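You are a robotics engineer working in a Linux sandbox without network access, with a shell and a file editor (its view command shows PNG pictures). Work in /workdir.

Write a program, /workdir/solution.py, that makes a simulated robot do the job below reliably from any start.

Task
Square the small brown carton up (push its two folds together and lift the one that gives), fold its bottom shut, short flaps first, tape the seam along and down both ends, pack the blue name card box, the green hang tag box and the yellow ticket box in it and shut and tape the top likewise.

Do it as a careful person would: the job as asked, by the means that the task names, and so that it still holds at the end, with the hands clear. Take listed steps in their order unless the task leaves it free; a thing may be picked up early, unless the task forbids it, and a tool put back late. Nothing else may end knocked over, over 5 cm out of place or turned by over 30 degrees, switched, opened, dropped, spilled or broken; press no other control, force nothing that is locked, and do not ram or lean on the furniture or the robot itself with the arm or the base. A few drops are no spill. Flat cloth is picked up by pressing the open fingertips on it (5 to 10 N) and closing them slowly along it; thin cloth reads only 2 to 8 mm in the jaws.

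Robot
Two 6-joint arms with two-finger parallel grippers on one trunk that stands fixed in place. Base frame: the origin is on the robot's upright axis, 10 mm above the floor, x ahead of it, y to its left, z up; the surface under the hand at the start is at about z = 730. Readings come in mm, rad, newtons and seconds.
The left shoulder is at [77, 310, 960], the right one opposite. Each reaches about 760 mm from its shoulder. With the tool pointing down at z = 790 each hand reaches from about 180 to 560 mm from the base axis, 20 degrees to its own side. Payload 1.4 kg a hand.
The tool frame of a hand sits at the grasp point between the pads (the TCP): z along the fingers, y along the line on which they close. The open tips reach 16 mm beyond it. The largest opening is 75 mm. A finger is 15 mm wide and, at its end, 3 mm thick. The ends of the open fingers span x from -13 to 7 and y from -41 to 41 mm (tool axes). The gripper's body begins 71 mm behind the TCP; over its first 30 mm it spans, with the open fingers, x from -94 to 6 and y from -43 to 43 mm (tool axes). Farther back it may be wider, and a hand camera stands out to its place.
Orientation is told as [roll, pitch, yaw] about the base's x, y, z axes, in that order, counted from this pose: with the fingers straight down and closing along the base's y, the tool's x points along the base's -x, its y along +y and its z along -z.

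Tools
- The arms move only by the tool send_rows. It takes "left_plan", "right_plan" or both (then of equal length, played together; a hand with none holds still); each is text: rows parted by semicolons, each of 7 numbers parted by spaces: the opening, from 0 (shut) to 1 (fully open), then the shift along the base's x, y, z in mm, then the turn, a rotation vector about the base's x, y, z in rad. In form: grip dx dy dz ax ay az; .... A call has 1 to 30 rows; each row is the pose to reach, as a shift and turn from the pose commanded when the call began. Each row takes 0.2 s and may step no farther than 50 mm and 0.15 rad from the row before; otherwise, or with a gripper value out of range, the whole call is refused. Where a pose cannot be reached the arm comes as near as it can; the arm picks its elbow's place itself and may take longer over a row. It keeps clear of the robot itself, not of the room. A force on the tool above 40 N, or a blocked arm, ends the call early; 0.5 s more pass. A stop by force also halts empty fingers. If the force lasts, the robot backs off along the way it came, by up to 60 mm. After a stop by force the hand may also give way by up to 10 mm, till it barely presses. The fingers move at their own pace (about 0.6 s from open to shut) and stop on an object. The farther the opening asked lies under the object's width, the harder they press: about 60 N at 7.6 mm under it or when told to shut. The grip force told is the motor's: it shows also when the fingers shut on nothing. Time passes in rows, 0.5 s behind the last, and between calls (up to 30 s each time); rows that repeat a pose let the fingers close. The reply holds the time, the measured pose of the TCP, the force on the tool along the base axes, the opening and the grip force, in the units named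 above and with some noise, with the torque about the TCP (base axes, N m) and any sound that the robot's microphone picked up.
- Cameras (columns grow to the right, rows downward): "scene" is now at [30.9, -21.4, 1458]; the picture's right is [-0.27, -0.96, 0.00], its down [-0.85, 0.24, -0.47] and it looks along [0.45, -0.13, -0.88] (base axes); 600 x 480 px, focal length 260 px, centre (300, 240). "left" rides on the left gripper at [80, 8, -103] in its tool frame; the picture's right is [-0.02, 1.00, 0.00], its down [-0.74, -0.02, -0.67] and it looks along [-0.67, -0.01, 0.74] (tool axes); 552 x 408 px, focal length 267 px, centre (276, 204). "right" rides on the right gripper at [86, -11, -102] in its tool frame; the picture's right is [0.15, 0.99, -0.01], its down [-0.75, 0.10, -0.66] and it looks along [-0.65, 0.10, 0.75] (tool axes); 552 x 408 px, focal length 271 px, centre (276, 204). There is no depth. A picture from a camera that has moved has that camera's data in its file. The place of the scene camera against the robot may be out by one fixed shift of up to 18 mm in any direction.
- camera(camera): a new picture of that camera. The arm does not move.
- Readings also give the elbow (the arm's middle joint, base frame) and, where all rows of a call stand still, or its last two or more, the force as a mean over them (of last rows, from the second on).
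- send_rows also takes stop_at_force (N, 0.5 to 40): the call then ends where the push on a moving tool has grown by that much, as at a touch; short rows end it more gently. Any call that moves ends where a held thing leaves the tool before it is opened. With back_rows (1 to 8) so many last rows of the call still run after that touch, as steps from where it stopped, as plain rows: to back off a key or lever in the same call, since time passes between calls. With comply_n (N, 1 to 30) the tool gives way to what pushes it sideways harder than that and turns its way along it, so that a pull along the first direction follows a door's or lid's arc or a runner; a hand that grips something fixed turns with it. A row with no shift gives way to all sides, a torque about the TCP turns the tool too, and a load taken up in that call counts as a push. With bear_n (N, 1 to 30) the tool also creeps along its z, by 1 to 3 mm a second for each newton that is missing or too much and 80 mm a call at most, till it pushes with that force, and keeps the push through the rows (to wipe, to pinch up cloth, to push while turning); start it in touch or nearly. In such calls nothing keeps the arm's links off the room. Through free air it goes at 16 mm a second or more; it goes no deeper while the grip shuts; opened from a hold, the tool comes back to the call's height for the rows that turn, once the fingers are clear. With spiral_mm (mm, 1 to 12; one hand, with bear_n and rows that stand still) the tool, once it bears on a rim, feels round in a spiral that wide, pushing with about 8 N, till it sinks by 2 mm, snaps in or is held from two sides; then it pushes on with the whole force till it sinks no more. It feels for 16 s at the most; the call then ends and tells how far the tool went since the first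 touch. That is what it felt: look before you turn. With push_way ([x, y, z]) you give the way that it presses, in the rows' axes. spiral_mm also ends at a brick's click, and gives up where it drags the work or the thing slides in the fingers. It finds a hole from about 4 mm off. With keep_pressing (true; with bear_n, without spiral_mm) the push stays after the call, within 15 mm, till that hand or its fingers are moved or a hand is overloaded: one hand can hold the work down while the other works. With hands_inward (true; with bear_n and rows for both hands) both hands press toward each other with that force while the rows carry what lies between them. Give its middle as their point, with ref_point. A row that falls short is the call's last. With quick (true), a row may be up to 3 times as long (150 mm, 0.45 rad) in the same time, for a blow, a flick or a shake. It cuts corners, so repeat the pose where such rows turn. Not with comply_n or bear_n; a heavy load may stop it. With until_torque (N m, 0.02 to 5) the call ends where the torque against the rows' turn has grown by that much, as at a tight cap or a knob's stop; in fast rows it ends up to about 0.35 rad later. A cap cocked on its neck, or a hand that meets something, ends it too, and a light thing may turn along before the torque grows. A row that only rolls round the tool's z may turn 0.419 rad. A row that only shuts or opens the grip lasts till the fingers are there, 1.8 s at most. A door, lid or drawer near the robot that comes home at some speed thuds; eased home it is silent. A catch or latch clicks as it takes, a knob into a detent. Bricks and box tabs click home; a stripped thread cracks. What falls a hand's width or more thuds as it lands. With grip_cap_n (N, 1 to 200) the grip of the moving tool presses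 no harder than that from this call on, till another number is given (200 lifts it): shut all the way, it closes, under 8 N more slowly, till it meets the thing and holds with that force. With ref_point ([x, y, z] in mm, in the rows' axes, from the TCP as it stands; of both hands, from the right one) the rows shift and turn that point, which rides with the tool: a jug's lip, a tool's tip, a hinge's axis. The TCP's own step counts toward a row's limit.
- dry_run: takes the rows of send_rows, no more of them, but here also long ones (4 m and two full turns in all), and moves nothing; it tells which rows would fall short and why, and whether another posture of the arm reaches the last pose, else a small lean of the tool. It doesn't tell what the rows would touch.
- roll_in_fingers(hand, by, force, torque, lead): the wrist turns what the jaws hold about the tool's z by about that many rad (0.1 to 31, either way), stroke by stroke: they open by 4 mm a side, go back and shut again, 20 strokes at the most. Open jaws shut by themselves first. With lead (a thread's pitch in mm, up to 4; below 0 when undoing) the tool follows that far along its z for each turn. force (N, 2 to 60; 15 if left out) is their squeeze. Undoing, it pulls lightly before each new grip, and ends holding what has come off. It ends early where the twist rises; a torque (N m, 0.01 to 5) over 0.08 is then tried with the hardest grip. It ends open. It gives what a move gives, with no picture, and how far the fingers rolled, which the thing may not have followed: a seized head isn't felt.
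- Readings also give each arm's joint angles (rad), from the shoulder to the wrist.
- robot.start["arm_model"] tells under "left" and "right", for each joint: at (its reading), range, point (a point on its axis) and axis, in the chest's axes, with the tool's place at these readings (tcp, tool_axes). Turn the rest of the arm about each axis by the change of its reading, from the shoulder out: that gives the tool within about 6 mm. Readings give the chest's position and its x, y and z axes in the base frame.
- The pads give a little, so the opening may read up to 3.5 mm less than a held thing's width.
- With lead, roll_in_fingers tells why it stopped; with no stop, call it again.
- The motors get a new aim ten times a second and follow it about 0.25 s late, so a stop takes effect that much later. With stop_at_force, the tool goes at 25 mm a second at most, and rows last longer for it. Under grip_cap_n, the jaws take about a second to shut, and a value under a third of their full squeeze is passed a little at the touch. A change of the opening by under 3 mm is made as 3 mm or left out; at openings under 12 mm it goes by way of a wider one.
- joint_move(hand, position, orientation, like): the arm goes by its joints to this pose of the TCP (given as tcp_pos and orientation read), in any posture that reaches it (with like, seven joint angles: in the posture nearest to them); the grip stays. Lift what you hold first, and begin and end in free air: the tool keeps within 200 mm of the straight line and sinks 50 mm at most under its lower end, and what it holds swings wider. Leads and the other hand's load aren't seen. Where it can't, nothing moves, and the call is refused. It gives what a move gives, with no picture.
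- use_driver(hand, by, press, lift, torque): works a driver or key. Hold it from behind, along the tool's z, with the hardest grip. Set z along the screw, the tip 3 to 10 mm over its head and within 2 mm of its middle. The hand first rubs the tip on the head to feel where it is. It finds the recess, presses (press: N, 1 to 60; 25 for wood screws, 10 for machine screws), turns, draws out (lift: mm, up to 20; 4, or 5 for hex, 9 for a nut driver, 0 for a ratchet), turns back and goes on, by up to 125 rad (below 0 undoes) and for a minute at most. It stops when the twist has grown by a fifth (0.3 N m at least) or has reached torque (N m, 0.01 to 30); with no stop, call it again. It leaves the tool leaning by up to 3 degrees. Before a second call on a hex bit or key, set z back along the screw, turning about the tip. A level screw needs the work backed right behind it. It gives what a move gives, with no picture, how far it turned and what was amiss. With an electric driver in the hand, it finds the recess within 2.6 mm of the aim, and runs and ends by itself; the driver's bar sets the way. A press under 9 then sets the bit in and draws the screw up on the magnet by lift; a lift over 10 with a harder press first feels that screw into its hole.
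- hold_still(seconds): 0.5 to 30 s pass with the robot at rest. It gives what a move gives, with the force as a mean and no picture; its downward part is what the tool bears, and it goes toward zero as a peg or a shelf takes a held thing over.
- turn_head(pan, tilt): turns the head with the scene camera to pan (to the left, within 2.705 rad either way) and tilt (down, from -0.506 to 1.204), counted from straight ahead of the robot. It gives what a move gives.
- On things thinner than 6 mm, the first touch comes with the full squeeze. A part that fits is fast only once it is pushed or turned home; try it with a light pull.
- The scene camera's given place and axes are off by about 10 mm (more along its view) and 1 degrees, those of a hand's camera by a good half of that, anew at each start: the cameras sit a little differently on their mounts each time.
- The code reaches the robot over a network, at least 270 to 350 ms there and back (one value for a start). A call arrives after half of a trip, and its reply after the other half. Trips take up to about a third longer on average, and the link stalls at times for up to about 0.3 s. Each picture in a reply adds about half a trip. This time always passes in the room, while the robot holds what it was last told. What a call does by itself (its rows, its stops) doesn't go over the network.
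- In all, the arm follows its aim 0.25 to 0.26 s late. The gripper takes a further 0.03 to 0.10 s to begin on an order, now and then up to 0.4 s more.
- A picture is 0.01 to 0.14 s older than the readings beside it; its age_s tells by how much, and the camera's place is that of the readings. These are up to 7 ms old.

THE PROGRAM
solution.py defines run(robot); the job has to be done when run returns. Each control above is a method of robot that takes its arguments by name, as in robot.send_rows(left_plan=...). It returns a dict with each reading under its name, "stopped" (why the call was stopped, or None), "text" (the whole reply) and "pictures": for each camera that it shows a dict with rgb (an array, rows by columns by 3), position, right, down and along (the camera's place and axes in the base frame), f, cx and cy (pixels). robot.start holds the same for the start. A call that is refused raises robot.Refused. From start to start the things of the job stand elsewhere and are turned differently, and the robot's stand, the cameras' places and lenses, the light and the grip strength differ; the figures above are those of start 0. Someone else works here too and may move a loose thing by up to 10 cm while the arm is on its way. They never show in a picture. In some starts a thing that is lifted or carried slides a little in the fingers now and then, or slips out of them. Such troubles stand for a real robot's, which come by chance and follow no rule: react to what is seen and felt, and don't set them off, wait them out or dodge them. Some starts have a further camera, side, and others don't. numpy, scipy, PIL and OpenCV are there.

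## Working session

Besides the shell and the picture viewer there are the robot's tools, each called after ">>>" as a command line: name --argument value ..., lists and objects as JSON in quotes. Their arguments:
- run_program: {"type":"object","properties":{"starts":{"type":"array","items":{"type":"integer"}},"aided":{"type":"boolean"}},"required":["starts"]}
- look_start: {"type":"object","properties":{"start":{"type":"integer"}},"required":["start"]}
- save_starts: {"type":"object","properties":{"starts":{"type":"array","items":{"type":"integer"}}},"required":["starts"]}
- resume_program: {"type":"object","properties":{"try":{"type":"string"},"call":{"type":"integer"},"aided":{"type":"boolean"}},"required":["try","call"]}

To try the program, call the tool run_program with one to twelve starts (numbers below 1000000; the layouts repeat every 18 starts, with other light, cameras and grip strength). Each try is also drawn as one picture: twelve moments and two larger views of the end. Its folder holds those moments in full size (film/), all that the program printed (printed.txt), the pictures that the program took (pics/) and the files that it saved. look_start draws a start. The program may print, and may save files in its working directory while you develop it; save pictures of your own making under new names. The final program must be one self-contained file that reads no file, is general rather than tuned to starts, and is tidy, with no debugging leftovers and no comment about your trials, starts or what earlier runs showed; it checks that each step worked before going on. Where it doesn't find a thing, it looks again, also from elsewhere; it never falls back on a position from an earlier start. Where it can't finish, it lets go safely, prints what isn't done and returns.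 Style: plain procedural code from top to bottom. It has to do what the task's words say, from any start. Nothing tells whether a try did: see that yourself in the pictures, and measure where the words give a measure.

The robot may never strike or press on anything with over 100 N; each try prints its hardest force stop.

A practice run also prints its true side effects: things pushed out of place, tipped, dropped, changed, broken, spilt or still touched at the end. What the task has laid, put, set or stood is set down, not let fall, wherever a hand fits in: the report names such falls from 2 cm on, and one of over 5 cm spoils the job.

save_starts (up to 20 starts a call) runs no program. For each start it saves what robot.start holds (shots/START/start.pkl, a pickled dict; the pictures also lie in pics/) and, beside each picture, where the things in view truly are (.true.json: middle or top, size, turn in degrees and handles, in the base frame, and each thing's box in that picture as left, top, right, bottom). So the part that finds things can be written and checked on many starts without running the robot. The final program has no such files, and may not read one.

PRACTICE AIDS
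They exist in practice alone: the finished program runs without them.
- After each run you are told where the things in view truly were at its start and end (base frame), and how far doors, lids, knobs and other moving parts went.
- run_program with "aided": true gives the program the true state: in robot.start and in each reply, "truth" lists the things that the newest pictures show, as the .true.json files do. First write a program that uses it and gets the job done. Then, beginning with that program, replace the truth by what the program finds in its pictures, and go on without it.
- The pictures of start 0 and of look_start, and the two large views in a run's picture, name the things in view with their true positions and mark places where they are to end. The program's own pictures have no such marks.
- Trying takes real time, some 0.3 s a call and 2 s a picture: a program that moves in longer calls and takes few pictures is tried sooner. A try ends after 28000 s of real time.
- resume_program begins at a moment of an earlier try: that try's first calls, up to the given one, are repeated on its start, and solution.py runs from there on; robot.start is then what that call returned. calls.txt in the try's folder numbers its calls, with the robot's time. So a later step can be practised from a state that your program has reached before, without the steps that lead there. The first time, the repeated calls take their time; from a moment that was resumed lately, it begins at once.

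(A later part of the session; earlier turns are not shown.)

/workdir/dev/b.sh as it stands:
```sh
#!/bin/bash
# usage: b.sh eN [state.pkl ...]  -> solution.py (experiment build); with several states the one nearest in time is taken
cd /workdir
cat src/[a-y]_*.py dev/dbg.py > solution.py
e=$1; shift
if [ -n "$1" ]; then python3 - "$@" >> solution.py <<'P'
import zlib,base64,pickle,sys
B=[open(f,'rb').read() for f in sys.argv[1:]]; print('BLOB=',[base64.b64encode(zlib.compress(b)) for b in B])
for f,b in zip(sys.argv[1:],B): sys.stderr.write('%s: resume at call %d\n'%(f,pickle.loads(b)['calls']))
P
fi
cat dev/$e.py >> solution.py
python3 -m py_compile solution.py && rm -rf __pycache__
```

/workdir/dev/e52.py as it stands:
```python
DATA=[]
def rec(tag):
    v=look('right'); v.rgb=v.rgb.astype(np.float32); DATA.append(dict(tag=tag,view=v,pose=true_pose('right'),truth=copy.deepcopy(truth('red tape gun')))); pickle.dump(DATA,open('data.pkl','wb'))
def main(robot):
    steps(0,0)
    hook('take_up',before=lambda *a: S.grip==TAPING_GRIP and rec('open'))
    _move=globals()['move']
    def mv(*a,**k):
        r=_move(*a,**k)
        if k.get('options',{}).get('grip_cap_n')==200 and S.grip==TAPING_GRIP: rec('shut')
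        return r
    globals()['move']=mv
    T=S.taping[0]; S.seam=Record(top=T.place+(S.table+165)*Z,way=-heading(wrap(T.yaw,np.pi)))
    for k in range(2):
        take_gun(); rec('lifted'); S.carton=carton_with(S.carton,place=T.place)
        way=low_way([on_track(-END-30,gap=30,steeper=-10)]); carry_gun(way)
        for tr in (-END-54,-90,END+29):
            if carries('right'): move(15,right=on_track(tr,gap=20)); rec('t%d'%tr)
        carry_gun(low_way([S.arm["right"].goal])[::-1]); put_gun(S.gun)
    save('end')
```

>>> run_program --starts '[151,147,148,153,144,135,127,139]' --aided true

```text
start 151: the program ran to its end; ended at 117 s after 45 calls; force stops 0; side effects: none; picture: runs/113_start151/film.png
truly, at the start (base frame, mm): blue name card box middle [475.0, 6.0, 766.0], turned 175.0 degrees; small brown carton inside top [493.0, -198.0, 823.0], turned -102.0 degrees; green hang tag box middle [491.0, 162.0, 766.0], turned -11.0 degrees; yellow ticket box middle [642.0, 138.0, 766.0], turned -136.0 degrees; small brown carton front bottom flap middle [452.0, -189.0, 751.0], turned to 0.0 degrees (shut 90.0, open 0.0); small brown carton back bottom flap middle [424.0, -327.0, 760.0], turned to 0.0 degrees (shut 90.0, open 0.0); small brown carton left bottom flap middle [464.0, -151.0, 758.0], turned to 0.0 degrees (shut 90.0, open 0.0); small brown carton right bottom flap middle [420.0, -367.0, 754.0], turned to -0.0 degrees (shut 90.0, open 0.0); small brown carton back wall middle [504.0, -343.0, 760.0], turned to 178.0 degrees (shut 90.0, open 0.0); small brown carton left wall middle [540.0, -166.0, 758.0], turned to 2.0 degrees (shut 90.0, open 0.0); small brown carton front top flap middle [612.0, -222.0,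 751.0], turned to 0.0 degrees (shut 90.0, open 0.0); small brown carton back top flap middle [584.0, -359.0, 760.0], turned to 0.0 degrees (shut 90.0, open 0.0); small brown carton left top flap middle [616.0, -182.0, 758.0], turned to 0.0 degrees (shut 90.0, open 0.0)
truly, at the end (base frame, mm): blue name card box middle [475.0, 6.0, 766.0], turned 175.0 degrees; small brown carton inside top [493.0, -198.0, 823.0], turned -102.0 degrees; green hang tag box middle [491.0, 162.0, 766.0], turned -11.0 degrees; yellow ticket box middle [642.0, 138.0, 766.0], turned -136.0 degrees; small brown carton right bottom flap middle [420.0, -367.0, 754.0], turned to -0.0 degrees (shut 90.0, open 0.0); small brown carton back bottom flap middle [424.0, -327.0, 760.0], turned to 0.0 degrees (shut 90.0, open 0.0); small brown carton back wall middle [504.0, -343.0, 760.0], turned to 178.0 degrees (shut 90.0, open 0.0); red tape gun middle [537.0, -596.0, 779.0], turned -6.0 degrees
truly, parts that move: small brown carton front bottom flap turns from 90 (shut) to 0 (open) degrees: 0 at the start, 0 to 0 on the way, 0 at the end; small brown carton back bottom flap turns from 90 (shut) to 0 (open) degrees: 0 at the start, 0 to 0 on the way, 0 at the end; small brown carton left bottom flap turns from 90 (shut) to 0 (open) degrees: 0 at the start, 0 to 0 on the way, 0 at the end; small brown carton right bottom flap turns from 90 (shut) to 0 (open) degrees: -0 at the start, -0 to -0 on the way, -0 at the end; small brown carton back wall turns from 90 (shut) to 0 (open) degrees: 178 at the start, 178 to 178 on the way, 178 at the end; small brown carton left wall turns from 90 (shut) to 0 (open) degrees: 2 at the start, 2 to 2 on the way, 2 at the end; small brown carton front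 top flap turns from 90 (shut) to 0 (open) degrees: 0 at the start, 0 to 0 on the way, 0 at the end; small brown carton back top flap turns from 90 (shut) to 0 (open) degrees: 0 at the start, 0 to 0 on the way, 0 at the end

start 147: the program ran to its end; ended at 123 s after 45 calls; force stops 0; side effects: none; picture: runs/113_start147/film.png
truly, at the start (base frame, mm): small brown carton middle [438.0, -60.0, 740.0], turned 18.0 degrees; blue name card box middle [524.0, 152.0, 756.0], turned 93.0 degrees; small brown carton inside top [450.0, -98.0, 812.0], turned 18.0 degrees; green hang tag box middle [353.0, 124.0, 756.0], turned 104.0 degrees; yellow ticket box middle [678.0, 163.0, 756.0], turned -123.0 degrees; small brown carton left wall middle [400.0, -73.0, 747.0], turned to 2.0 degrees (shut 90.0, open 0.0); small brown carton left bottom flap middle [424.0, -146.0, 747.0], turned to 0.0 degrees (shut 90.0, open 0.0); small brown carton front top flap middle [413.0, 17.0, 740.0], turned to 0.0 degrees (shut 90.0, open 0.0); small brown carton left top flap middle [376.0, 1.0, 747.0], turned to 0.0 degrees (shut 90.0, open 0.0); small brown carton front bottom flap middle [463.0, -138.0, 740.0], turned to 0.0 degrees (shut 90.0, open 0.0); small brown carton back top flap middle [546.0, 60.0, 749.0], turned to 0.0 degrees (shut 90.0, open 0.0); small brown carton back wall middle [571.0, -17.0, 749.0], turned to 178.0 degrees (shut 90.0, open 0.0); small brown carton back bottom flap middle [596.0, -95.0, 749.0], turned to 0.0 degrees (shut 90.0, open 0.0)
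truly, at the end (base frame, mm): blue name card box middle [524.0, 152.0, 756.0], turned 93.0 degrees; small brown carton inside top [450.0, -98.0, 812.0], turned 18.0 degrees; green hang tag box middle [353.0, 124.0, 756.0], turned 104.0 degrees; yellow ticket box middle [678.0, 163.0, 756.0], turned -123.0 degrees; red tape gun middle [580.0, -467.0, 767.0], turned -24.0 degrees
truly, parts that move: small brown carton left wall turns from 90 (shut) to 0 (open) degrees: 2 at the start, 2 to 2 on the way, 2 at the end; small brown carton left bottom flap turns from 90 (shut) to 0 (open) degrees: 0 at the start, 0 to 0 on the way, 0 at the end; small brown carton front top flap turns from 90 (shut) to 0 (open) degrees: 0 at the start, 0 to 0 on the way, 0 at the end; small brown carton left top flap turns from 90 (shut) to 0 (open) degrees: 0 at the start, 0 to 0 on the way, 0 at the end; small brown carton front bottom flap turns from 90 (shut) to 0 (open) degrees: 0 at the start, 0 to 0 on the way, 0 at the end; small brown carton back top flap turns from 90 (shut) to 0 (open) degrees: 0 at the start, 0 to 0 on the way, 0 at the end; small brown carton back wall turns from 90 (shut) to 0 (open) degrees: 178 at the start, 178 to 178 on the way, 178 at the end; small brown carton back bottom flap turns from 90 (shut) to 0 (open) degrees: 0 at the start, 0 to 0 on the way, 0 at the end

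start 148: the program ran to its end; ended at 130 s after 47 calls; force stops 0; side effects: none; picture: runs/113_start148/film.png
truly, at the start (base frame, mm): small brown carton middle [332.0, -135.0, 739.0], turned -93.0 degrees; blue name card box middle [216.0, 116.0, 753.0], turned -56.0 degrees; small brown carton inside top [293.0, -133.0, 810.0], turned -93.0 degrees; green hang tag box middle [467.0, 127.0, 753.0], turned -155.0 degrees; yellow ticket box middle [349.0, 198.0, 753.0], turned 151.0 degrees; small brown carton left bottom flap middle [257.0, -91.0, 745.0], turned to 0.0 degrees (shut 90.0, open 0.0); small brown carton left wall middle [334.0, -95.0, 745.0], turned to 2.0 degrees (shut 90.0, open 0.0); small brown carton front bottom flap middle [251.0, -131.0, 739.0], turned to 0.0 degrees (shut 90.0, open 0.0); small brown carton left top flap middle [412.0, -100.0, 745.0], turned to 0.0 degrees (shut 90.0, open 0.0); small brown carton back bottom flap middle [243.0, -270.0, 747.0], turned to 0.0 degrees (shut 90.0, open 0.0); small brown carton back wall middle [324.0, -275.0, 747.0], turned to 178.0 degrees (shut 90.0, open 0.0); small brown carton front top flap middle [413.0, -140.0, 739.0], turned to 0.0 degrees (shut 90.0, open 0.0); small brown carton back top flap middle [405.0, -280.0, 747.0], turned to 0.0 degrees (shut 90.0, open 0.0); leaflet middle [698.0, -227.0, 870.0], turned -92.0 degrees; red tape gun middle [333.0, -542.0, 766.0], turned 7.0 degrees
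truly, at the end (base frame, mm): blue name card box middle [216.0, 116.0, 753.0], turned -56.0 degrees; small brown carton inside top [293.0, -133.0, 810.0], turned -93.0 degrees; green hang tag box middle [467.0, 127.0, 753.0], turned -155.0 degrees; yellow ticket box middle [349.0, 198.0, 753.0], turned 151.0 degrees; red tape gun middle [333.0, -542.0, 766.0], turned 7.0 degrees; small brown carton back bottom flap middle [243.0, -270.0, 747.0], turned to 0.0 degrees (shut 90.0, open 0.0); small brown carton back wall middle [324.0, -275.0, 747.0], turned to 178.0 degrees (shut 90.0, open 0.0); small brown carton back top flap middle [405.0, -280.0, 747.0], turned to 0.0 degrees (shut 90.0, open 0.0)
truly, parts that move: small brown carton left bottom flap turns from 90 (shut) to 0 (open) degrees: 0 at the start, 0 to 0 on the way, 0 at the end; small brown carton left wall turns from 90 (shut) to 0 (open) degrees: 2 at the start, 2 to 2 on the way, 2 at the end; small brown carton front bottom flap turns from 90 (shut) to 0 (open) degrees: 0 at the start, 0 to 0 on the way, 0 at the end; small brown carton left top flap turns from 90 (shut) to 0 (open) degrees: 0 at the start, 0 to 0 on the way, 0 at the end; small brown carton back bottom flap turns from 90 (shut) to 0 (open) degrees: 0 at the start, 0 to 0 on the way, 0 at the end; small brown carton back wall turns from 90 (shut) to 0 (open) degrees: 178 at the start, 178 to 178 on the way, 178 at the end; small brown carton front top flap turns from 90 (shut) to 0 (open) degrees: 0 at the start, 0 to 0 on the way, 0 at the end; small brown carton back top flap turns from 90 (shut) to 0 (open) degrees: 0 at the start, 0 to 0 on the way, 0 at the end

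start 153: the program ran to its end; ended at 119 s after 44 calls; force stops 0; side effects: none; picture: runs/113_start153/film.png
truly, at the start (base frame, mm): blue name card box middle [612.0, -72.0, 754.0], turned -65.0 degrees; small brown carton inside top [341.0, -234.0, 809.0], turned -93.0 degrees; green hang tag box middle [375.0, -29.0, 754.0], turned -94.0 degrees; yellow ticket box middle [490.0, -11.0, 754.0], turned -97.0 degrees; small brown carton back bottom flap middle [292.0, -371.0, 746.0], turned to 0.0 degrees (shut 90.0, open 0.0); small brown carton front bottom flap middle [300.0, -232.0, 737.0], turned to 0.0 degrees (shut 90.0, open 0.0); small brown carton back wall middle [373.0, -376.0, 746.0], turned to 178.0 degrees (shut 90.0, open 0.0); small brown carton left bottom flap middle [306.0, -192.0, 744.0], turned to 0.0 degrees (shut 90.0, open 0.0); small brown carton left wall middle [383.0, -196.0, 744.0], turned to 2.0 degrees (shut 90.0, open 0.0); small brown carton back top flap middle [454.0, -380.0, 746.0], turned to 0.0 degrees (shut 90.0, open 0.0); small brown carton front top flap middle [462.0, -240.0, 737.0], turned to 0.0 degrees (shut 90.0, open 0.0); small brown carton left top flap middle [460.0, -200.0, 744.0], turned to 0.0 degrees (shut 90.0, open 0.0)
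truly, at the end (base frame, mm): blue name card box middle [612.0, -72.0, 754.0], turned -65.0 degrees; small brown carton inside top [341.0, -234.0, 809.0], turned -93.0 degrees; green hang tag box middle [375.0, -29.0, 754.0], turned -94.0 degrees; yellow ticket box middle [490.0, -11.0, 754.0], turned -97.0 degrees; small brown carton back bottom flap middle [292.0, -371.0, 746.0], turned to 0.0 degrees (shut 90.0, open 0.0); small brown carton back wall middle [373.0, -376.0, 746.0], turned to 178.0 degrees (shut 90.0, open 0.0); small brown carton back top flap middle [454.0, -380.0, 746.0], turned to 0.0 degrees (shut 90.0, open 0.0); small brown carton front bottom flap middle [300.0, -232.0, 737.0], turned to 0.0 degrees (shut 90.0, open 0.0); small brown carton left bottom flap middle [306.0, -192.0, 744.0], turned to 0.0 degrees (shut 90.0, open 0.0); small brown carton left wall middle [383.0, -196.0, 744.0], turned to 2.0 degrees (shut 90.0, open 0.0); small brown carton front top flap middle [462.0, -240.0, 737.0], turned to 0.0 degrees (shut 90.0, open 0.0)
truly, parts that move: small brown carton back bottom flap turns from 90 (shut) to 0 (open) degrees: 0 at the start, 0 to 0 on the way, 0 at the end; small brown carton front bottom flap turns from 90 (shut) to 0 (open) degrees: 0 at the start, 0 to 0 on the way, 0 at the end; small brown carton back wall turns from 90 (shut) to 0 (open) degrees: 178 at the start, 178 to 178 on the way, 178 at the end; small brown carton left bottom flap turns from 90 (shut) to 0 (open) degrees: 0 at the start, 0 to 0 on the way, 0 at the end; small brown carton left wall turns from 90 (shut) to 0 (open) degrees: 2 at the start, 2 to 2 on the way, 2 at the end; small brown carton back top flap turns from 90 (shut) to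 0 (open) degrees: 0 at the start, 0 to 0 on the way, 0 at the end; small brown carton front top flap turns from 90 (shut) to 0 (open) degrees: 0 at the start, 0 to 0 on the way, 0 at the end; small brown carton left top flap turns from 90 (shut) to 0 (open) degrees: 0 at the start, 0 to 0 on the way, 0 at the end

start 144: the program ran to its end; ended at 119 s after 44 calls; force stops 0; side effects: none; picture: runs/113_start144/film.png
truly, at the start (base frame, mm): small brown carton middle [400.0, -184.0, 732.0], turned -114.0 degrees; blue name card box middle [371.0, 41.0, 749.0], turned -133.0 degrees; small brown carton inside top [364.0, -168.0, 804.0], turned -114.0 degrees; green hang tag box middle [456.0, 264.0, 749.0], turned -3.0 degrees; yellow ticket box middle [503.0, 59.0, 749.0], turned 29.0 degrees; small brown carton front bottom flap middle [326.0, -151.0, 732.0], turned to 0.0 degrees (shut 90.0, open 0.0); small brown carton left bottom flap middle [345.0, -116.0, 738.0], turned to 0.0 degrees (shut 90.0, open 0.0); small brown carton left wall middle [416.0, -147.0, 738.0], turned to 2.0 degrees (shut 90.0, open 0.0); small brown carton back bottom flap middle [270.0, -280.0, 741.0], turned to 0.0 degrees (shut 90.0, open 0.0); small brown carton back wall middle [345.0, -312.0, 741.0], turned to 178.0 degrees (shut 90.0, open 0.0); small brown carton front top flap middle [475.0, -216.0, 732.0], turned to 0.0 degrees (shut 90.0, open 0.0); small brown carton left top flap middle [487.0, -178.0, 738.0], turned to 0.0 degrees (shut 90.0, open 0.0); small brown carton back top flap middle [419.0, -345.0, 741.0], turned to 0.0 degrees (shut 90.0, open 0.0); leaflet middle [718.0, -192.0, 863.0], turned -102.0 degrees
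truly, at the end (base frame, mm): blue name card box middle [371.0, 41.0, 749.0], turned -133.0 degrees; small brown carton inside top [364.0, -168.0, 804.0], turned -114.0 degrees; green hang tag box middle [456.0, 264.0, 749.0], turned -3.0 degrees; yellow ticket box middle [503.0, 59.0, 749.0], turned 29.0 degrees; small brown carton right top flap middle [400.0, -380.0, 734.0], turned to -0.0 degrees (shut 90.0, open 0.0); small brown carton back wall middle [345.0, -312.0, 741.0], turned to 178.0 degrees (shut 90.0, open 0.0); small brown carton back bottom flap middle [270.0, -280.0, 741.0], turned to 0.0 degrees (shut 90.0, open 0.0); small brown carton back top flap middle [419.0, -345.0, 741.0], turned to 0.0 degrees (shut 90.0, open 0.0); red tape gun middle [551.0, -559.0, 759.0], turned -6.0 degrees
truly, parts that move: small brown carton front bottom flap turns from 90 (shut) to 0 (open) degrees: 0 at the start, 0 to 0 on the way, 0 at the end; small brown carton left bottom flap turns from 90 (shut) to 0 (open) degrees: 0 at the start, 0 to 0 on the way, 0 at the end; small brown carton left wall turns from 90 (shut) to 0 (open) degrees: 2 at the start, 2 to 2 on the way, 2 at the end; small brown carton back bottom flap turns from 90 (shut) to 0 (open) degrees: 0 at the start, 0 to 0 on the way, 0 at the end; small brown carton back wall turns from 90 (shut) to 0 (open) degrees: 178 at the start, 178 to 178 on the way, 178 at the end; small brown carton front top flap turns from 90 (shut) to 0 (open) degrees: 0 at the start, 0 to 0 on the way, 0 at the end; small brown carton left top flap turns from 90 (shut) to 0 (open) degrees: 0 at the start, 0 to 0 on the way, 0 at the end; small brown carton back top flap turns from 90 (shut) to 0 (open) degrees: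 0 at the start, 0 to 0 on the way, 0 at the end

start 135: the program ran to its end; ended at 116 s after 44 calls; force stops 0; side effects: none; picture: runs/113_start135/film.png
truly, at the start (base frame, mm): blue name card box middle [612.0, -72.0, 754.0], turned -65.0 degrees; small brown carton inside top [341.0, -234.0, 809.0], turned -93.0 degrees; green hang tag box middle [375.0, -29.0, 754.0], turned -94.0 degrees; yellow ticket box middle [490.0, -11.0, 754.0], turned -97.0 degrees; small brown carton back bottom flap middle [292.0, -371.0, 746.0], turned to 0.0 degrees (shut 90.0, open 0.0); small brown carton front bottom flap middle [300.0, -232.0, 737.0], turned to 0.0 degrees (shut 90.0, open 0.0); small brown carton back wall middle [373.0, -376.0, 746.0], turned to 178.0 degrees (shut 90.0, open 0.0); small brown carton left bottom flap middle [306.0, -192.0, 744.0], turned to 0.0 degrees (shut 90.0, open 0.0); small brown carton left wall middle [383.0, -196.0, 744.0], turned to 2.0 degrees (shut 90.0, open 0.0); small brown carton back top flap middle [454.0, -380.0, 746.0], turned to 0.0 degrees (shut 90.0, open 0.0); small brown carton front top flap middle [462.0, -240.0, 737.0], turned to 0.0 degrees (shut 90.0, open 0.0); small brown carton left top flap middle [460.0, -200.0, 744.0], turned to 0.0 degrees (shut 90.0, open 0.0)
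truly, at the end (base frame, mm): blue name card box middle [612.0, -72.0, 754.0], turned -65.0 degrees; small brown carton inside top [341.0, -234.0, 809.0], turned -93.0 degrees; green hang tag box middle [375.0, -29.0, 754.0], turned -94.0 degrees; yellow ticket box middle [490.0, -11.0, 754.0], turned -97.0 degrees; small brown carton back bottom flap middle [292.0, -371.0, 746.0], turned to 0.0 degrees (shut 90.0, open 0.0); small brown carton back wall middle [373.0, -376.0, 746.0], turned to 178.0 degrees (shut 90.0, open 0.0); small brown carton back top flap middle [454.0, -380.0, 746.0], turned to 0.0 degrees (shut 90.0, open 0.0); small brown carton front bottom flap middle [300.0, -232.0, 737.0], turned to 0.0 degrees (shut 90.0, open 0.0); small brown carton left bottom flap middle [306.0, -192.0, 744.0], turned to 0.0 degrees (shut 90.0, open 0.0); small brown carton left wall middle [383.0, -196.0, 744.0], turned to 2.0 degrees (shut 90.0, open 0.0); small brown carton front top flap middle [462.0, -240.0, 737.0], turned to 0.0 degrees (shut 90.0, open 0.0)
truly, parts that move: small brown carton back bottom flap turns from 90 (shut) to 0 (open) degrees: 0 at the start, 0 to 0 on the way, 0 at the end; small brown carton front bottom flap turns from 90 (shut) to 0 (open) degrees: 0 at the start, 0 to 0 on the way, 0 at the end; small brown carton back wall turns from 90 (shut) to 0 (open) degrees: 178 at the start, 178 to 178 on the way, 178 at the end; small brown carton left bottom flap turns from 90 (shut) to 0 (open) degrees: 0 at the start, 0 to 0 on the way, 0 at the end; small brown carton left wall turns from 90 (shut) to 0 (open) degrees: 2 at the start, 2 to 2 on the way, 2 at the end; small brown carton back top flap turns from 90 (shut) to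 0 (open) degrees: 0 at the start, 0 to 0 on the way, 0 at the end; small brown carton front top flap turns from 90 (shut) to 0 (open) degrees: 0 at the start, 0 to 0 on the way, 0 at the end; small brown carton left top flap turns from 90 (shut) to 0 (open) degrees: 0 at the start, 0 to 0 on the way, 0 at the end

start 127: the program ran to its end; ended at 121 s after 45 calls; force stops 0; side effects: none; picture: runs/113_start127/film.png
truly, at the start (base frame, mm): small brown carton middle [417.0, -110.0, 733.0], turned -74.0 degrees; blue name card box middle [674.0, 186.0, 747.0], turned -142.0 degrees; small brown carton inside top [379.0, -122.0, 805.0], turned -74.0 degrees; green hang tag box middle [417.0, 88.0, 747.0], turned -115.0 degrees; yellow ticket box middle [682.0, 11.0, 747.0], turned 146.0 degrees; small brown carton left bottom flap middle [331.0, -94.0, 740.0], turned to 0.0 degrees (shut 90.0, open 0.0); small brown carton front bottom flap middle [339.0, -134.0, 733.0], turned to 0.0 degrees (shut 90.0, open 0.0); small brown carton left wall middle [405.0, -72.0, 740.0], turned to 2.0 degrees (shut 90.0, open 0.0); small brown carton back bottom flap middle [378.0, -268.0, 742.0], turned to 0.0 degrees (shut 90.0, open 0.0); small brown carton left top flap middle [480.0, -50.0, 740.0], turned to 0.0 degrees (shut 90.0, open 0.0); small brown carton back wall middle [456.0, -245.0, 742.0], turned to 178.0 degrees (shut 90.0, open 0.0); small brown carton front top flap middle [495.0, -87.0, 733.0], turned to 0.0 degrees (shut 90.0, open 0.0); small brown carton back top flap middle [534.0, -222.0, 742.0], turned to 0.0 degrees (shut 90.0, open 0.0)
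truly, at the end (base frame, mm): blue name card box middle [674.0, 186.0, 747.0], turned -142.0 degrees; small brown carton inside top [379.0, -122.0, 805.0], turned -74.0 degrees; green hang tag box middle [417.0, 88.0, 747.0], turned -115.0 degrees; yellow ticket box middle [682.0, 11.0, 747.0], turned 146.0 degrees; small brown carton back bottom flap middle [378.0, -268.0, 742.0], turned to 0.0 degrees (shut 90.0, open 0.0); small brown carton back wall middle [456.0, -245.0, 742.0], turned to 178.0 degrees (shut 90.0, open 0.0)
truly, parts that move: small brown carton left bottom flap turns from 90 (shut) to 0 (open) degrees: 0 at the start, 0 to 0 on the way, 0 at the end; small brown carton front bottom flap turns from 90 (shut) to 0 (open) degrees: 0 at the start, 0 to 0 on the way, 0 at the end; small brown carton left wall turns from 90 (shut) to 0 (open) degrees: 2 at the start, 2 to 2 on the way, 2 at the end; small brown carton back bottom flap turns from 90 (shut) to 0 (open) degrees: 0 at the start, 0 to 0 on the way, 0 at the end; small brown carton left top flap turns from 90 (shut) to 0 (open) degrees: 0 at the start, 0 to 0 on the way, 0 at the end; small brown carton back wall turns from 90 (shut) to 0 (open) degrees: 178 at the start, 178 to 178 on the way, 178 at the end; small brown carton front top flap turns from 90 (shut) to 0 (open) degrees: 0 at the start, 0 to 0 on the way, 0 at the end; small brown carton back top flap turns from 90 (shut) to 0 (open) degrees: 0 at the start, 0 to 0 on the way, 0 at the end

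start 139: the program ran to its end; ended at 105 s after 39 calls; force stops 0; side effects: none; picture: runs/113_start139/film.png
truly, at the start (base frame, mm): small brown carton middle [268.0, -211.0, 742.0], turned -65.0 degrees; blue name card box middle [500.0, -56.0, 756.0], turned -17.0 degrees; small brown carton inside top [232.0, -228.0, 814.0], turned -65.0 degrees; green hang tag box middle [214.0, 105.0, 756.0], turned -149.0 degrees; yellow ticket box middle [347.0, 18.0, 756.0], turned -123.0 degrees; small brown carton back wall middle [328.0, -338.0, 751.0], turned to 178.0 degrees (shut 90.0, open 0.0); small brown carton left wall middle [251.0, -175.0, 749.0], turned to 2.0 degrees (shut 90.0, open 0.0); small brown carton front top flap middle [342.0, -177.0, 742.0], turned to 0.0 degrees (shut 90.0, open 0.0); small brown carton left top flap middle [321.0, -142.0, 749.0], turned to 0.0 degrees (shut 90.0, open 0.0); small brown carton back top flap middle [401.0, -303.0, 751.0], turned to 0.0 degrees (shut 90.0, open 0.0); small brown carton front bottom flap middle [194.0, -246.0, 742.0], turned to 0.0 degrees (shut 90.0, open 0.0); small brown carton left bottom flap middle [181.0, -208.0, 749.0], turned to 0.0 degrees (shut 90.0, open 0.0); small brown carton back bottom flap middle [254.0, -372.0, 751.0], turned to 0.0 degrees (shut 90.0, open 0.0); leaflet middle [696.0, -351.0, 873.0], turned -93.0 degrees; red tape gun middle [385.0, -640.0, 770.0], turned 32.0 degrees
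truly, at the end (base frame, mm): blue name card box middle [500.0, -56.0, 756.0], turned -17.0 degrees; small brown carton inside top [232.0, -228.0, 814.0], turned -65.0 degrees; green hang tag box middle [214.0, 105.0, 756.0], turned -149.0 degrees; yellow ticket box middle [347.0, 18.0, 756.0], turned -123.0 degrees; small brown carton back bottom flap middle [254.0, -372.0, 751.0], turned to 0.0 degrees (shut 90.0, open 0.0); small brown carton back wall middle [328.0, -338.0, 751.0], turned to 178.0 degrees (shut 90.0, open 0.0); red tape gun middle [385.0, -640.0, 770.0], turned 32.0 degrees; small brown carton back top flap middle [401.0, -303.0, 751.0], turned to 0.0 degrees (shut 90.0, open 0.0); small brown carton front bottom flap middle [194.0, -246.0, 742.0], turned to 0.0 degrees (shut 90.0, open 0.0); small brown carton left bottom flap middle [181.0, -208.0, 749.0], turned to 0.0 degrees (shut 90.0, open 0.0); small brown carton left wall middle [251.0, -175.0, 749.0], turned to 2.0 degrees (shut 90.0, open 0.0); small brown carton front top flap middle [342.0, -177.0, 742.0], turned to 0.0 degrees (shut 90.0, open 0.0)
truly, parts that move: small brown carton back wall turns from 90 (shut) to 0 (open) degrees: 178 at the start, 178 to 178 on the way, 178 at the end; small brown carton left wall turns from 90 (shut) to 0 (open) degrees: 2 at the start, 2 to 2 on the way, 2 at the end; small brown carton front top flap turns from 90 (shut) to 0 (open) degrees: 0 at the start, 0 to 0 on the way, 0 at the end; small brown carton left top flap turns from 90 (shut) to 0 (open) degrees: 0 at the start, 0 to 0 on the way, 0 at the end; small brown carton back top flap turns from 90 (shut) to 0 (open) degrees: 0 at the start, 0 to 0 on the way, 0 at the end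; small brown carton front bottom flap turns from 90 (shut) to 0 (open) degrees: 0 at the start, 0 to 0 on the way, 0 at the end; small brown carton left bottom flap turns from 90 (shut) to 0 (open) degrees: 0 at the start, 0 to 0 on the way, 0 at the end; small brown carton back bottom flap turns from 90 (shut) to 0 (open) degrees: 0 at the start, 0 to 0 on the way, 0 at the end
```

```bash
cd /workdir; grep FAILED runs/113_start151/out.txt; sed -i 's/T=S.taping\[0\];/T=Record(place=np.array([430.,35,0]),yaw=0); S.folding=Record(place=np.array([415.,10,0]),yaw=-np.pi\/2);/' dev/e52.py; grep -n "S.folding\b.*=\|S.folding =" src/*.py | head -3; dev/b.sh e52
```

```text
FAILED 42 AttributeError("'types.SimpleNamespace' object has no attribute 'taping'") main:2784<run:2682
src/f_square.py:55:    S.folding = Record(place=np.array([418.0, 20, 0]), yaw=-np.pi / 2)
```

>>> run_program --starts '[151,147,148,135,127]' --aided true

```text
start 151: the program ran to its end; ended at 361 s after 122 calls; force stops 0; side effects: none; picture: runs/114_start151/film.png
truly, at the start (base frame, mm): blue name card box middle [475.0, 6.0, 766.0], turned 175.0 degrees; small brown carton inside top [493.0, -198.0, 823.0], turned -102.0 degrees; green hang tag box middle [491.0, 162.0, 766.0], turned -11.0 degrees; yellow ticket box middle [642.0, 138.0, 766.0], turned -136.0 degrees; small brown carton front bottom flap middle [452.0, -189.0, 751.0], turned to 0.0 degrees (shut 90.0, open 0.0); small brown carton back bottom flap middle [424.0, -327.0, 760.0], turned to 0.0 degrees (shut 90.0, open 0.0); small brown carton left bottom flap middle [464.0, -151.0, 758.0], turned to 0.0 degrees (shut 90.0, open 0.0); small brown carton right bottom flap middle [420.0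, -367.0, 754.0], turned to -0.0 degrees (shut 90.0, open 0.0); small brown carton back wall middle [504.0, -343.0, 760.0], turned to 178.0 degrees (shut 90.0, open 0.0); small brown carton left wall middle [540.0, -166.0, 758.0], turned to 2.0 degrees (shut 90.0, open 0.0); small brown carton front top flap middle [612.0, -222.0, 751.0], turned to 0.0 degrees (shut 90.0, open 0.0); small brown carton back top flap middle [584.0, -359.0, 760.0], turned to 0.0 degrees (shut 90.0, open 0.0); small brown carton left top flap middle [616.0, -182.0, 758.0], turned to 0.0 degrees (shut 90.0, open 0.0)
truly, at the end (base frame, mm): small brown carton middle [532.0, -206.0, 751.0], turned -102.0 degrees; blue name card box middle [475.0, 6.0, 766.0], turned 175.0 degrees; small brown carton inside top [493.0, -198.0, 823.0], turned -102.0 degrees; green hang tag box middle [491.0, 162.0, 766.0], turned -11.0 degrees; yellow ticket box middle [642.0, 138.0, 766.0], turned -136.0 degrees; red tape gun middle [494.0, -580.0, 779.0], turned 31.0 degrees; small brown carton right bottom flap middle [420.0, -367.0, 754.0], turned to -0.0 degrees (shut 90.0, open 0.0); small brown carton back wall middle [504.0, -343.0, 760.0], turned to 178.0 degrees (shut 90.0, open 0.0); small brown carton back top flap middle [584.0, -359.0, 760.0], turned to 0.0 degrees (shut 90.0, open 0.0); small brown carton back bottom flap middle [424.0, -327.0, 760.0], turned to 0.0 degrees (shut 90.0, open 0.0); small brown carton front top flap middle [612.0, -222.0, 751.0], turned to 0.0 degrees (shut 90.0, open 0.0); small brown carton front bottom flap middle [452.0, -189.0, 751.0], turned to 0.0 degrees (shut 90.0, open 0.0)
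truly, parts that move: small brown carton front bottom flap turns from 90 (shut) to 0 (open) degrees: 0 at the start, 0 to 0 on the way, 0 at the end; small brown carton back bottom flap turns from 90 (shut) to 0 (open) degrees: 0 at the start, 0 to 0 on the way, 0 at the end; small brown carton left bottom flap turns from 90 (shut) to 0 (open) degrees: 0 at the start, 0 to 0 on the way, 0 at the end; small brown carton right bottom flap turns from 90 (shut) to 0 (open) degrees: -0 at the start, -0 to -0 on the way, -0 at the end; small brown carton back wall turns from 90 (shut) to 0 (open) degrees: 178 at the start, 178 to 178 on the way, 178 at the end; small brown carton left wall turns from 90 (shut) to 0 (open) degrees: 2 at the start, 2 to 2 on the way, 2 at the end; small brown carton front top flap turns from 90 (shut) to 0 (open) degrees: 0 at the start, 0 to 0 on the way, 0 at the end; small brown carton back top flap turns from 90 (shut) to 0 (open) degrees: 0 at the start, 0 to 0 on the way, 0 at the end

start 147: the program ran to its end; ended at 349 s after 117 calls; force stops 0; side effects: none; picture: runs/114_start147/film.png
truly, at the start (base frame, mm): small brown carton middle [438.0, -60.0, 740.0], turned 18.0 degrees; blue name card box middle [524.0, 152.0, 756.0], turned 93.0 degrees; small brown carton inside top [450.0, -98.0, 812.0], turned 18.0 degrees; green hang tag box middle [353.0, 124.0, 756.0], turned 104.0 degrees; yellow ticket box middle [678.0, 163.0, 756.0], turned -123.0 degrees; small brown carton left wall middle [400.0, -73.0, 747.0], turned to 2.0 degrees (shut 90.0, open 0.0); small brown carton left bottom flap middle [424.0, -146.0, 747.0], turned to 0.0 degrees (shut 90.0, open 0.0); small brown carton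 front top flap middle [413.0, 17.0, 740.0], turned to 0.0 degrees (shut 90.0, open 0.0); small brown carton left top flap middle [376.0, 1.0, 747.0], turned to 0.0 degrees (shut 90.0, open 0.0); small brown carton front bottom flap middle [463.0, -138.0, 740.0], turned to 0.0 degrees (shut 90.0, open 0.0); small brown carton back top flap middle [546.0, 60.0, 749.0], turned to 0.0 degrees (shut 90.0, open 0.0); small brown carton back wall middle [571.0, -17.0, 749.0], turned to 178.0 degrees (shut 90.0, open 0.0); small brown carton back bottom flap middle [596.0, -95.0, 749.0], turned to 0.0 degrees (shut 90.0, open 0.0)
truly, at the end (base frame, mm): blue name card box middle [524.0, 152.0, 756.0], turned 93.0 degrees; small brown carton inside top [450.0, -98.0, 812.0], turned 18.0 degrees; green hang tag box middle [353.0, 124.0, 756.0], turned 104.0 degrees; yellow ticket box middle [678.0, 163.0, 756.0], turned -123.0 degrees; red tape gun middle [569.0, -470.0, 767.0], turned -79.0 degrees; small brown carton front bottom flap middle [463.0, -138.0, 740.0], turned to 0.0 degrees (shut 90.0, open 0.0); small brown carton left bottom flap middle [424.0, -146.0, 747.0], turned to 0.0 degrees (shut 90.0, open 0.0); small brown carton back bottom flap middle [596.0, -95.0, 749.0], turned to 0.0 degrees (shut 90.0, open 0.0); leaflet middle [811.0, -146.0, 871.0], turned -87.0 degrees; small brown carton left wall middle [400.0, -73.0, 747.0], turned to 2.0 degrees (shut 90.0, open 0.0); small brown carton back wall middle [571.0, -17.0, 749.0], turned to 178.0 degrees (shut 90.0, open 0.0)
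truly, parts that move: small brown carton left wall turns from 90 (shut) to 0 (open) degrees: 2 at the start, 2 to 2 on the way, 2 at the end; small brown carton left bottom flap turns from 90 (shut) to 0 (open) degrees: 0 at the start, 0 to 0 on the way, 0 at the end; small brown carton front top flap turns from 90 (shut) to 0 (open) degrees: 0 at the start, 0 to 0 on the way, 0 at the end; small brown carton left top flap turns from 90 (shut) to 0 (open) degrees: 0 at the start, 0 to 0 on the way, 0 at the end; small brown carton front bottom flap turns from 90 (shut) to 0 (open) degrees: 0 at the start, 0 to 0 on the way, 0 at the end; small brown carton back top flap turns from 90 (shut) to 0 (open) degrees: 0 at the start, 0 to 0 on the way, 0 at the end; small brown carton back wall turns from 90 (shut) to 0 (open) degrees: 178 at the start, 178 to 178 on the way, 178 at the end; small brown carton back bottom flap turns from 90 (shut) to 0 (open) degrees: 0 at the start, 0 to 0 on the way, 0 at the end

start 148: the program ran to its end; ended at 376 s after 119 calls; force stops 0; side effects: none; picture: runs/114_start148/film.png
truly, at the start (base frame, mm): small brown carton middle [332.0, -135.0, 739.0], turned -93.0 degrees; blue name card box middle [216.0, 116.0, 753.0], turned -56.0 degrees; small brown carton inside top [293.0, -133.0, 810.0], turned -93.0 degrees; green hang tag box middle [467.0, 127.0, 753.0], turned -155.0 degrees; yellow ticket box middle [349.0, 198.0, 753.0], turned 151.0 degrees; small brown carton left bottom flap middle [257.0, -91.0, 745.0], turned to 0.0 degrees (shut 90.0, open 0.0); small brown carton left wall middle [334.0, -95.0, 745.0], turned to 2.0 degrees (shut 90.0, open 0.0); small brown carton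 front bottom flap middle [251.0, -131.0, 739.0], turned to 0.0 degrees (shut 90.0, open 0.0); small brown carton left top flap middle [412.0, -100.0, 745.0], turned to 0.0 degrees (shut 90.0, open 0.0); small brown carton back bottom flap middle [243.0, -270.0, 747.0], turned to 0.0 degrees (shut 90.0, open 0.0); small brown carton back wall middle [324.0, -275.0, 747.0], turned to 178.0 degrees (shut 90.0, open 0.0); small brown carton front top flap middle [413.0, -140.0, 739.0], turned to 0.0 degrees (shut 90.0, open 0.0); small brown carton back top flap middle [405.0, -280.0, 747.0], turned to 0.0 degrees (shut 90.0, open 0.0); leaflet middle [698.0, -227.0, 870.0], turned -92.0 degrees; red tape gun middle [333.0, -542.0, 766.0], turned 7.0 degrees
truly, at the end (base frame, mm): small brown carton middle [332.0, -135.0, 739.0], turned -93.0 degrees; blue name card box middle [216.0, 116.0, 753.0], turned -56.0 degrees; small brown carton inside top [293.0, -133.0, 810.0], turned -93.0 degrees; green hang tag box middle [467.0, 127.0, 753.0], turned -155.0 degrees; yellow ticket box middle [349.0, 198.0, 753.0], turned 151.0 degrees; red tape gun middle [349.0, -540.0, 766.0], turned 22.0 degrees; small brown carton right wall middle [322.0, -315.0, 741.0], turned to 2.0 degrees (shut 90.0, open 0.0); small brown carton right bottom flap middle [244.0, -311.0, 741.0], turned to -0.0 degrees (shut 90.0, open 0.0); small brown carton back wall middle [324.0, -275.0, 747.0], turned to 178.0 degrees (shut 90.0, open 0.0); small brown carton back bottom flap middle [243.0, -270.0, 747.0], turned to 0.0 degrees (shut 90.0, open 0.0); small brown carton back top flap middle [405.0, -280.0, 747.0], turned to 0.0 degrees (shut 90.0, open 0.0)
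truly, parts that move: small brown carton left bottom flap turns from 90 (shut) to 0 (open) degrees: 0 at the start, 0 to 0 on the way, 0 at the end; small brown carton left wall turns from 90 (shut) to 0 (open) degrees: 2 at the start, 2 to 2 on the way, 2 at the end; small brown carton front bottom flap turns from 90 (shut) to 0 (open) degrees: 0 at the start, 0 to 0 on the way, 0 at the end; small brown carton left top flap turns from 90 (shut) to 0 (open) degrees: 0 at the start, 0 to 0 on the way, 0 at the end; small brown carton back bottom flap turns from 90 (shut) to 0 (open) degrees: 0 at the start, 0 to 0 on the way, 0 at the end; small brown carton back wall turns from 90 (shut) to 0 (open) degrees: 178 at the start, 178 to 178 on the way, 178 at the end; small brown carton front top flap turns from 90 (shut) to 0 (open) degrees: 0 at the start, 0 to 0 on the way, 0 at the end; small brown carton back top flap turns from 90 (shut) to 0 (open) degrees: 0 at the start, 0 to 0 on the way, 0 at the end

start 135: the program ran to its end; ended at 391 s after 132 calls; force stops 0; side effects: none; picture: runs/114_start135/film.png
truly, at the start (base frame, mm): blue name card box middle [612.0, -72.0, 754.0], turned -65.0 degrees; small brown carton inside top [341.0, -234.0, 809.0], turned -93.0 degrees; green hang tag box middle [375.0, -29.0, 754.0], turned -94.0 degrees; yellow ticket box middle [490.0, -11.0, 754.0], turned -97.0 degrees; small brown carton back bottom flap middle [292.0, -371.0, 746.0], turned to 0.0 degrees (shut 90.0, open 0.0); small brown carton front bottom flap middle [300.0, -232.0, 737.0], turned to 0.0 degrees (shut 90.0, open 0.0); small brown carton back wall middle [373.0, -376.0, 746.0], turned to 178.0 degrees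 (shut 90.0, open 0.0); small brown carton left bottom flap middle [306.0, -192.0, 744.0], turned to 0.0 degrees (shut 90.0, open 0.0); small brown carton left wall middle [383.0, -196.0, 744.0], turned to 2.0 degrees (shut 90.0, open 0.0); small brown carton back top flap middle [454.0, -380.0, 746.0], turned to 0.0 degrees (shut 90.0, open 0.0); small brown carton front top flap middle [462.0, -240.0, 737.0], turned to 0.0 degrees (shut 90.0, open 0.0); small brown carton left top flap middle [460.0, -200.0, 744.0], turned to 0.0 degrees (shut 90.0, open 0.0)
truly, at the end (base frame, mm): small brown carton middle [381.0, -236.0, 737.0], turned -93.0 degrees; blue name card box middle [612.0, -72.0, 754.0], turned -65.0 degrees; small brown carton inside top [341.0, -234.0, 809.0], turned -93.0 degrees; green hang tag box middle [375.0, -29.0, 754.0], turned -94.0 degrees; yellow ticket box middle [490.0, -11.0, 754.0], turned -97.0 degrees; red tape gun middle [427.0, -662.0, 764.0], turned 21.0 degrees; small brown carton right wall middle [371.0, -416.0, 740.0], turned to 2.0 degrees (shut 90.0, open 0.0); small brown carton right bottom flap middle [294.0, -412.0, 740.0], turned to -0.0 degrees (shut 90.0, open 0.0); small brown carton back wall middle [373.0, -376.0, 746.0], turned to 178.0 degrees (shut 90.0, open 0.0); small brown carton back top flap middle [454.0, -380.0, 746.0], turned to 0.0 degrees (shut 90.0, open 0.0); small brown carton back bottom flap middle [292.0, -371.0, 746.0], turned to 0.0 degrees (shut 90.0, open 0.0)
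truly, parts that move: small brown carton back bottom flap turns from 90 (shut) to 0 (open) degrees: 0 at the start, 0 to 0 on the way, 0 at the end; small brown carton front bottom flap turns from 90 (shut) to 0 (open) degrees: 0 at the start, 0 to 0 on the way, 0 at the end; small brown carton back wall turns from 90 (shut) to 0 (open) degrees: 178 at the start, 178 to 178 on the way, 178 at the end; small brown carton left bottom flap turns from 90 (shut) to 0 (open) degrees: 0 at the start, 0 to 0 on the way, 0 at the end; small brown carton left wall turns from 90 (shut) to 0 (open) degrees: 2 at the start, 2 to 2 on the way, 2 at the end; small brown carton back top flap turns from 90 (shut) to 0 (open) degrees: 0 at the start, 0 to 0 on the way, 0 at the end; small brown carton front top flap turns from 90 (shut) to 0 (open) degrees: 0 at the start, 0 to 0 on the way, 0 at the end; small brown carton left top flap turns from 90 (shut) to 0 (open) degrees: 0 at the start, 0 to 0 on the way, 0 at the end

start 127: the program ran to its end; ended at 363 s after 127 calls; force stops 0; side effects: none; picture: runs/114_start127/film.png
truly, at the start (base frame, mm): small brown carton middle [417.0, -110.0, 733.0], turned -74.0 degrees; blue name card box middle [674.0, 186.0, 747.0], turned -142.0 degrees; small brown carton inside top [379.0, -122.0, 805.0], turned -74.0 degrees; green hang tag box middle [417.0, 88.0, 747.0], turned -115.0 degrees; yellow ticket box middle [682.0, 11.0, 747.0], turned 146.0 degrees; small brown carton left bottom flap middle [331.0, -94.0, 740.0], turned to 0.0 degrees (shut 90.0, open 0.0); small brown carton front bottom flap middle [339.0, -134.0, 733.0], turned to 0.0 degrees (shut 90.0, open 0.0); small brown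 carton left wall middle [405.0, -72.0, 740.0], turned to 2.0 degrees (shut 90.0, open 0.0); small brown carton back bottom flap middle [378.0, -268.0, 742.0], turned to 0.0 degrees (shut 90.0, open 0.0); small brown carton left top flap middle [480.0, -50.0, 740.0], turned to 0.0 degrees (shut 90.0, open 0.0); small brown carton back wall middle [456.0, -245.0, 742.0], turned to 178.0 degrees (shut 90.0, open 0.0); small brown carton front top flap middle [495.0, -87.0, 733.0], turned to 0.0 degrees (shut 90.0, open 0.0); small brown carton back top flap middle [534.0, -222.0, 742.0], turned to 0.0 degrees (shut 90.0, open 0.0)
truly, at the end (base frame, mm): small brown carton middle [417.0, -110.0, 733.0], turned -74.0 degrees; blue name card box middle [674.0, 186.0, 747.0], turned -142.0 degrees; small brown carton inside top [379.0, -122.0, 805.0], turned -74.0 degrees; green hang tag box middle [417.0, 88.0, 747.0], turned -115.0 degrees; yellow ticket box middle [682.0, 11.0, 747.0], turned 146.0 degrees; red tape gun middle [564.0, -496.0, 761.0], turned 41.0 degrees; small brown carton right wall middle [468.0, -283.0, 736.0], turned to 2.0 degrees (shut 90.0, open 0.0); small brown carton right bottom flap middle [394.0, -305.0, 736.0], turned to -0.0 degrees (shut 90.0, open 0.0); small brown carton back wall middle [456.0, -245.0, 742.0], turned to 178.0 degrees (shut 90.0, open 0.0); small brown carton back bottom flap middle [378.0, -268.0, 742.0], turned to 0.0 degrees (shut 90.0, open 0.0); small brown carton back top flap middle [534.0, -222.0, 742.0], turned to 0.0 degrees (shut 90.0, open 0.0)
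truly, parts that move: small brown carton left bottom flap turns from 90 (shut) to 0 (open) degrees: 0 at the start, 0 to 0 on the way, 0 at the end; small brown carton front bottom flap turns from 90 (shut) to 0 (open) degrees: 0 at the start, 0 to 0 on the way, 0 at the end; small brown carton left wall turns from 90 (shut) to 0 (open) degrees: 2 at the start, 2 to 2 on the way, 2 at the end; small brown carton back bottom flap turns from 90 (shut) to 0 (open) degrees: 0 at the start, 0 to 0 on the way, 0 at the end; small brown carton left top flap turns from 90 (shut) to 0 (open) degrees: 0 at the start, 0 to 0 on the way, 0 at the end; small brown carton back wall turns from 90 (shut) to 0 (open) degrees: 178 at the start, 178 to 178 on the way, 178 at the end; small brown carton front top flap turns from 90 (shut) to 0 (open) degrees: 0 at the start, 0 to 0 on the way, 0 at the end; small brown carton back top flap turns from 90 (shut) to 0 (open) degrees: 0 at the start, 0 to 0 on the way, 0 at the end
```

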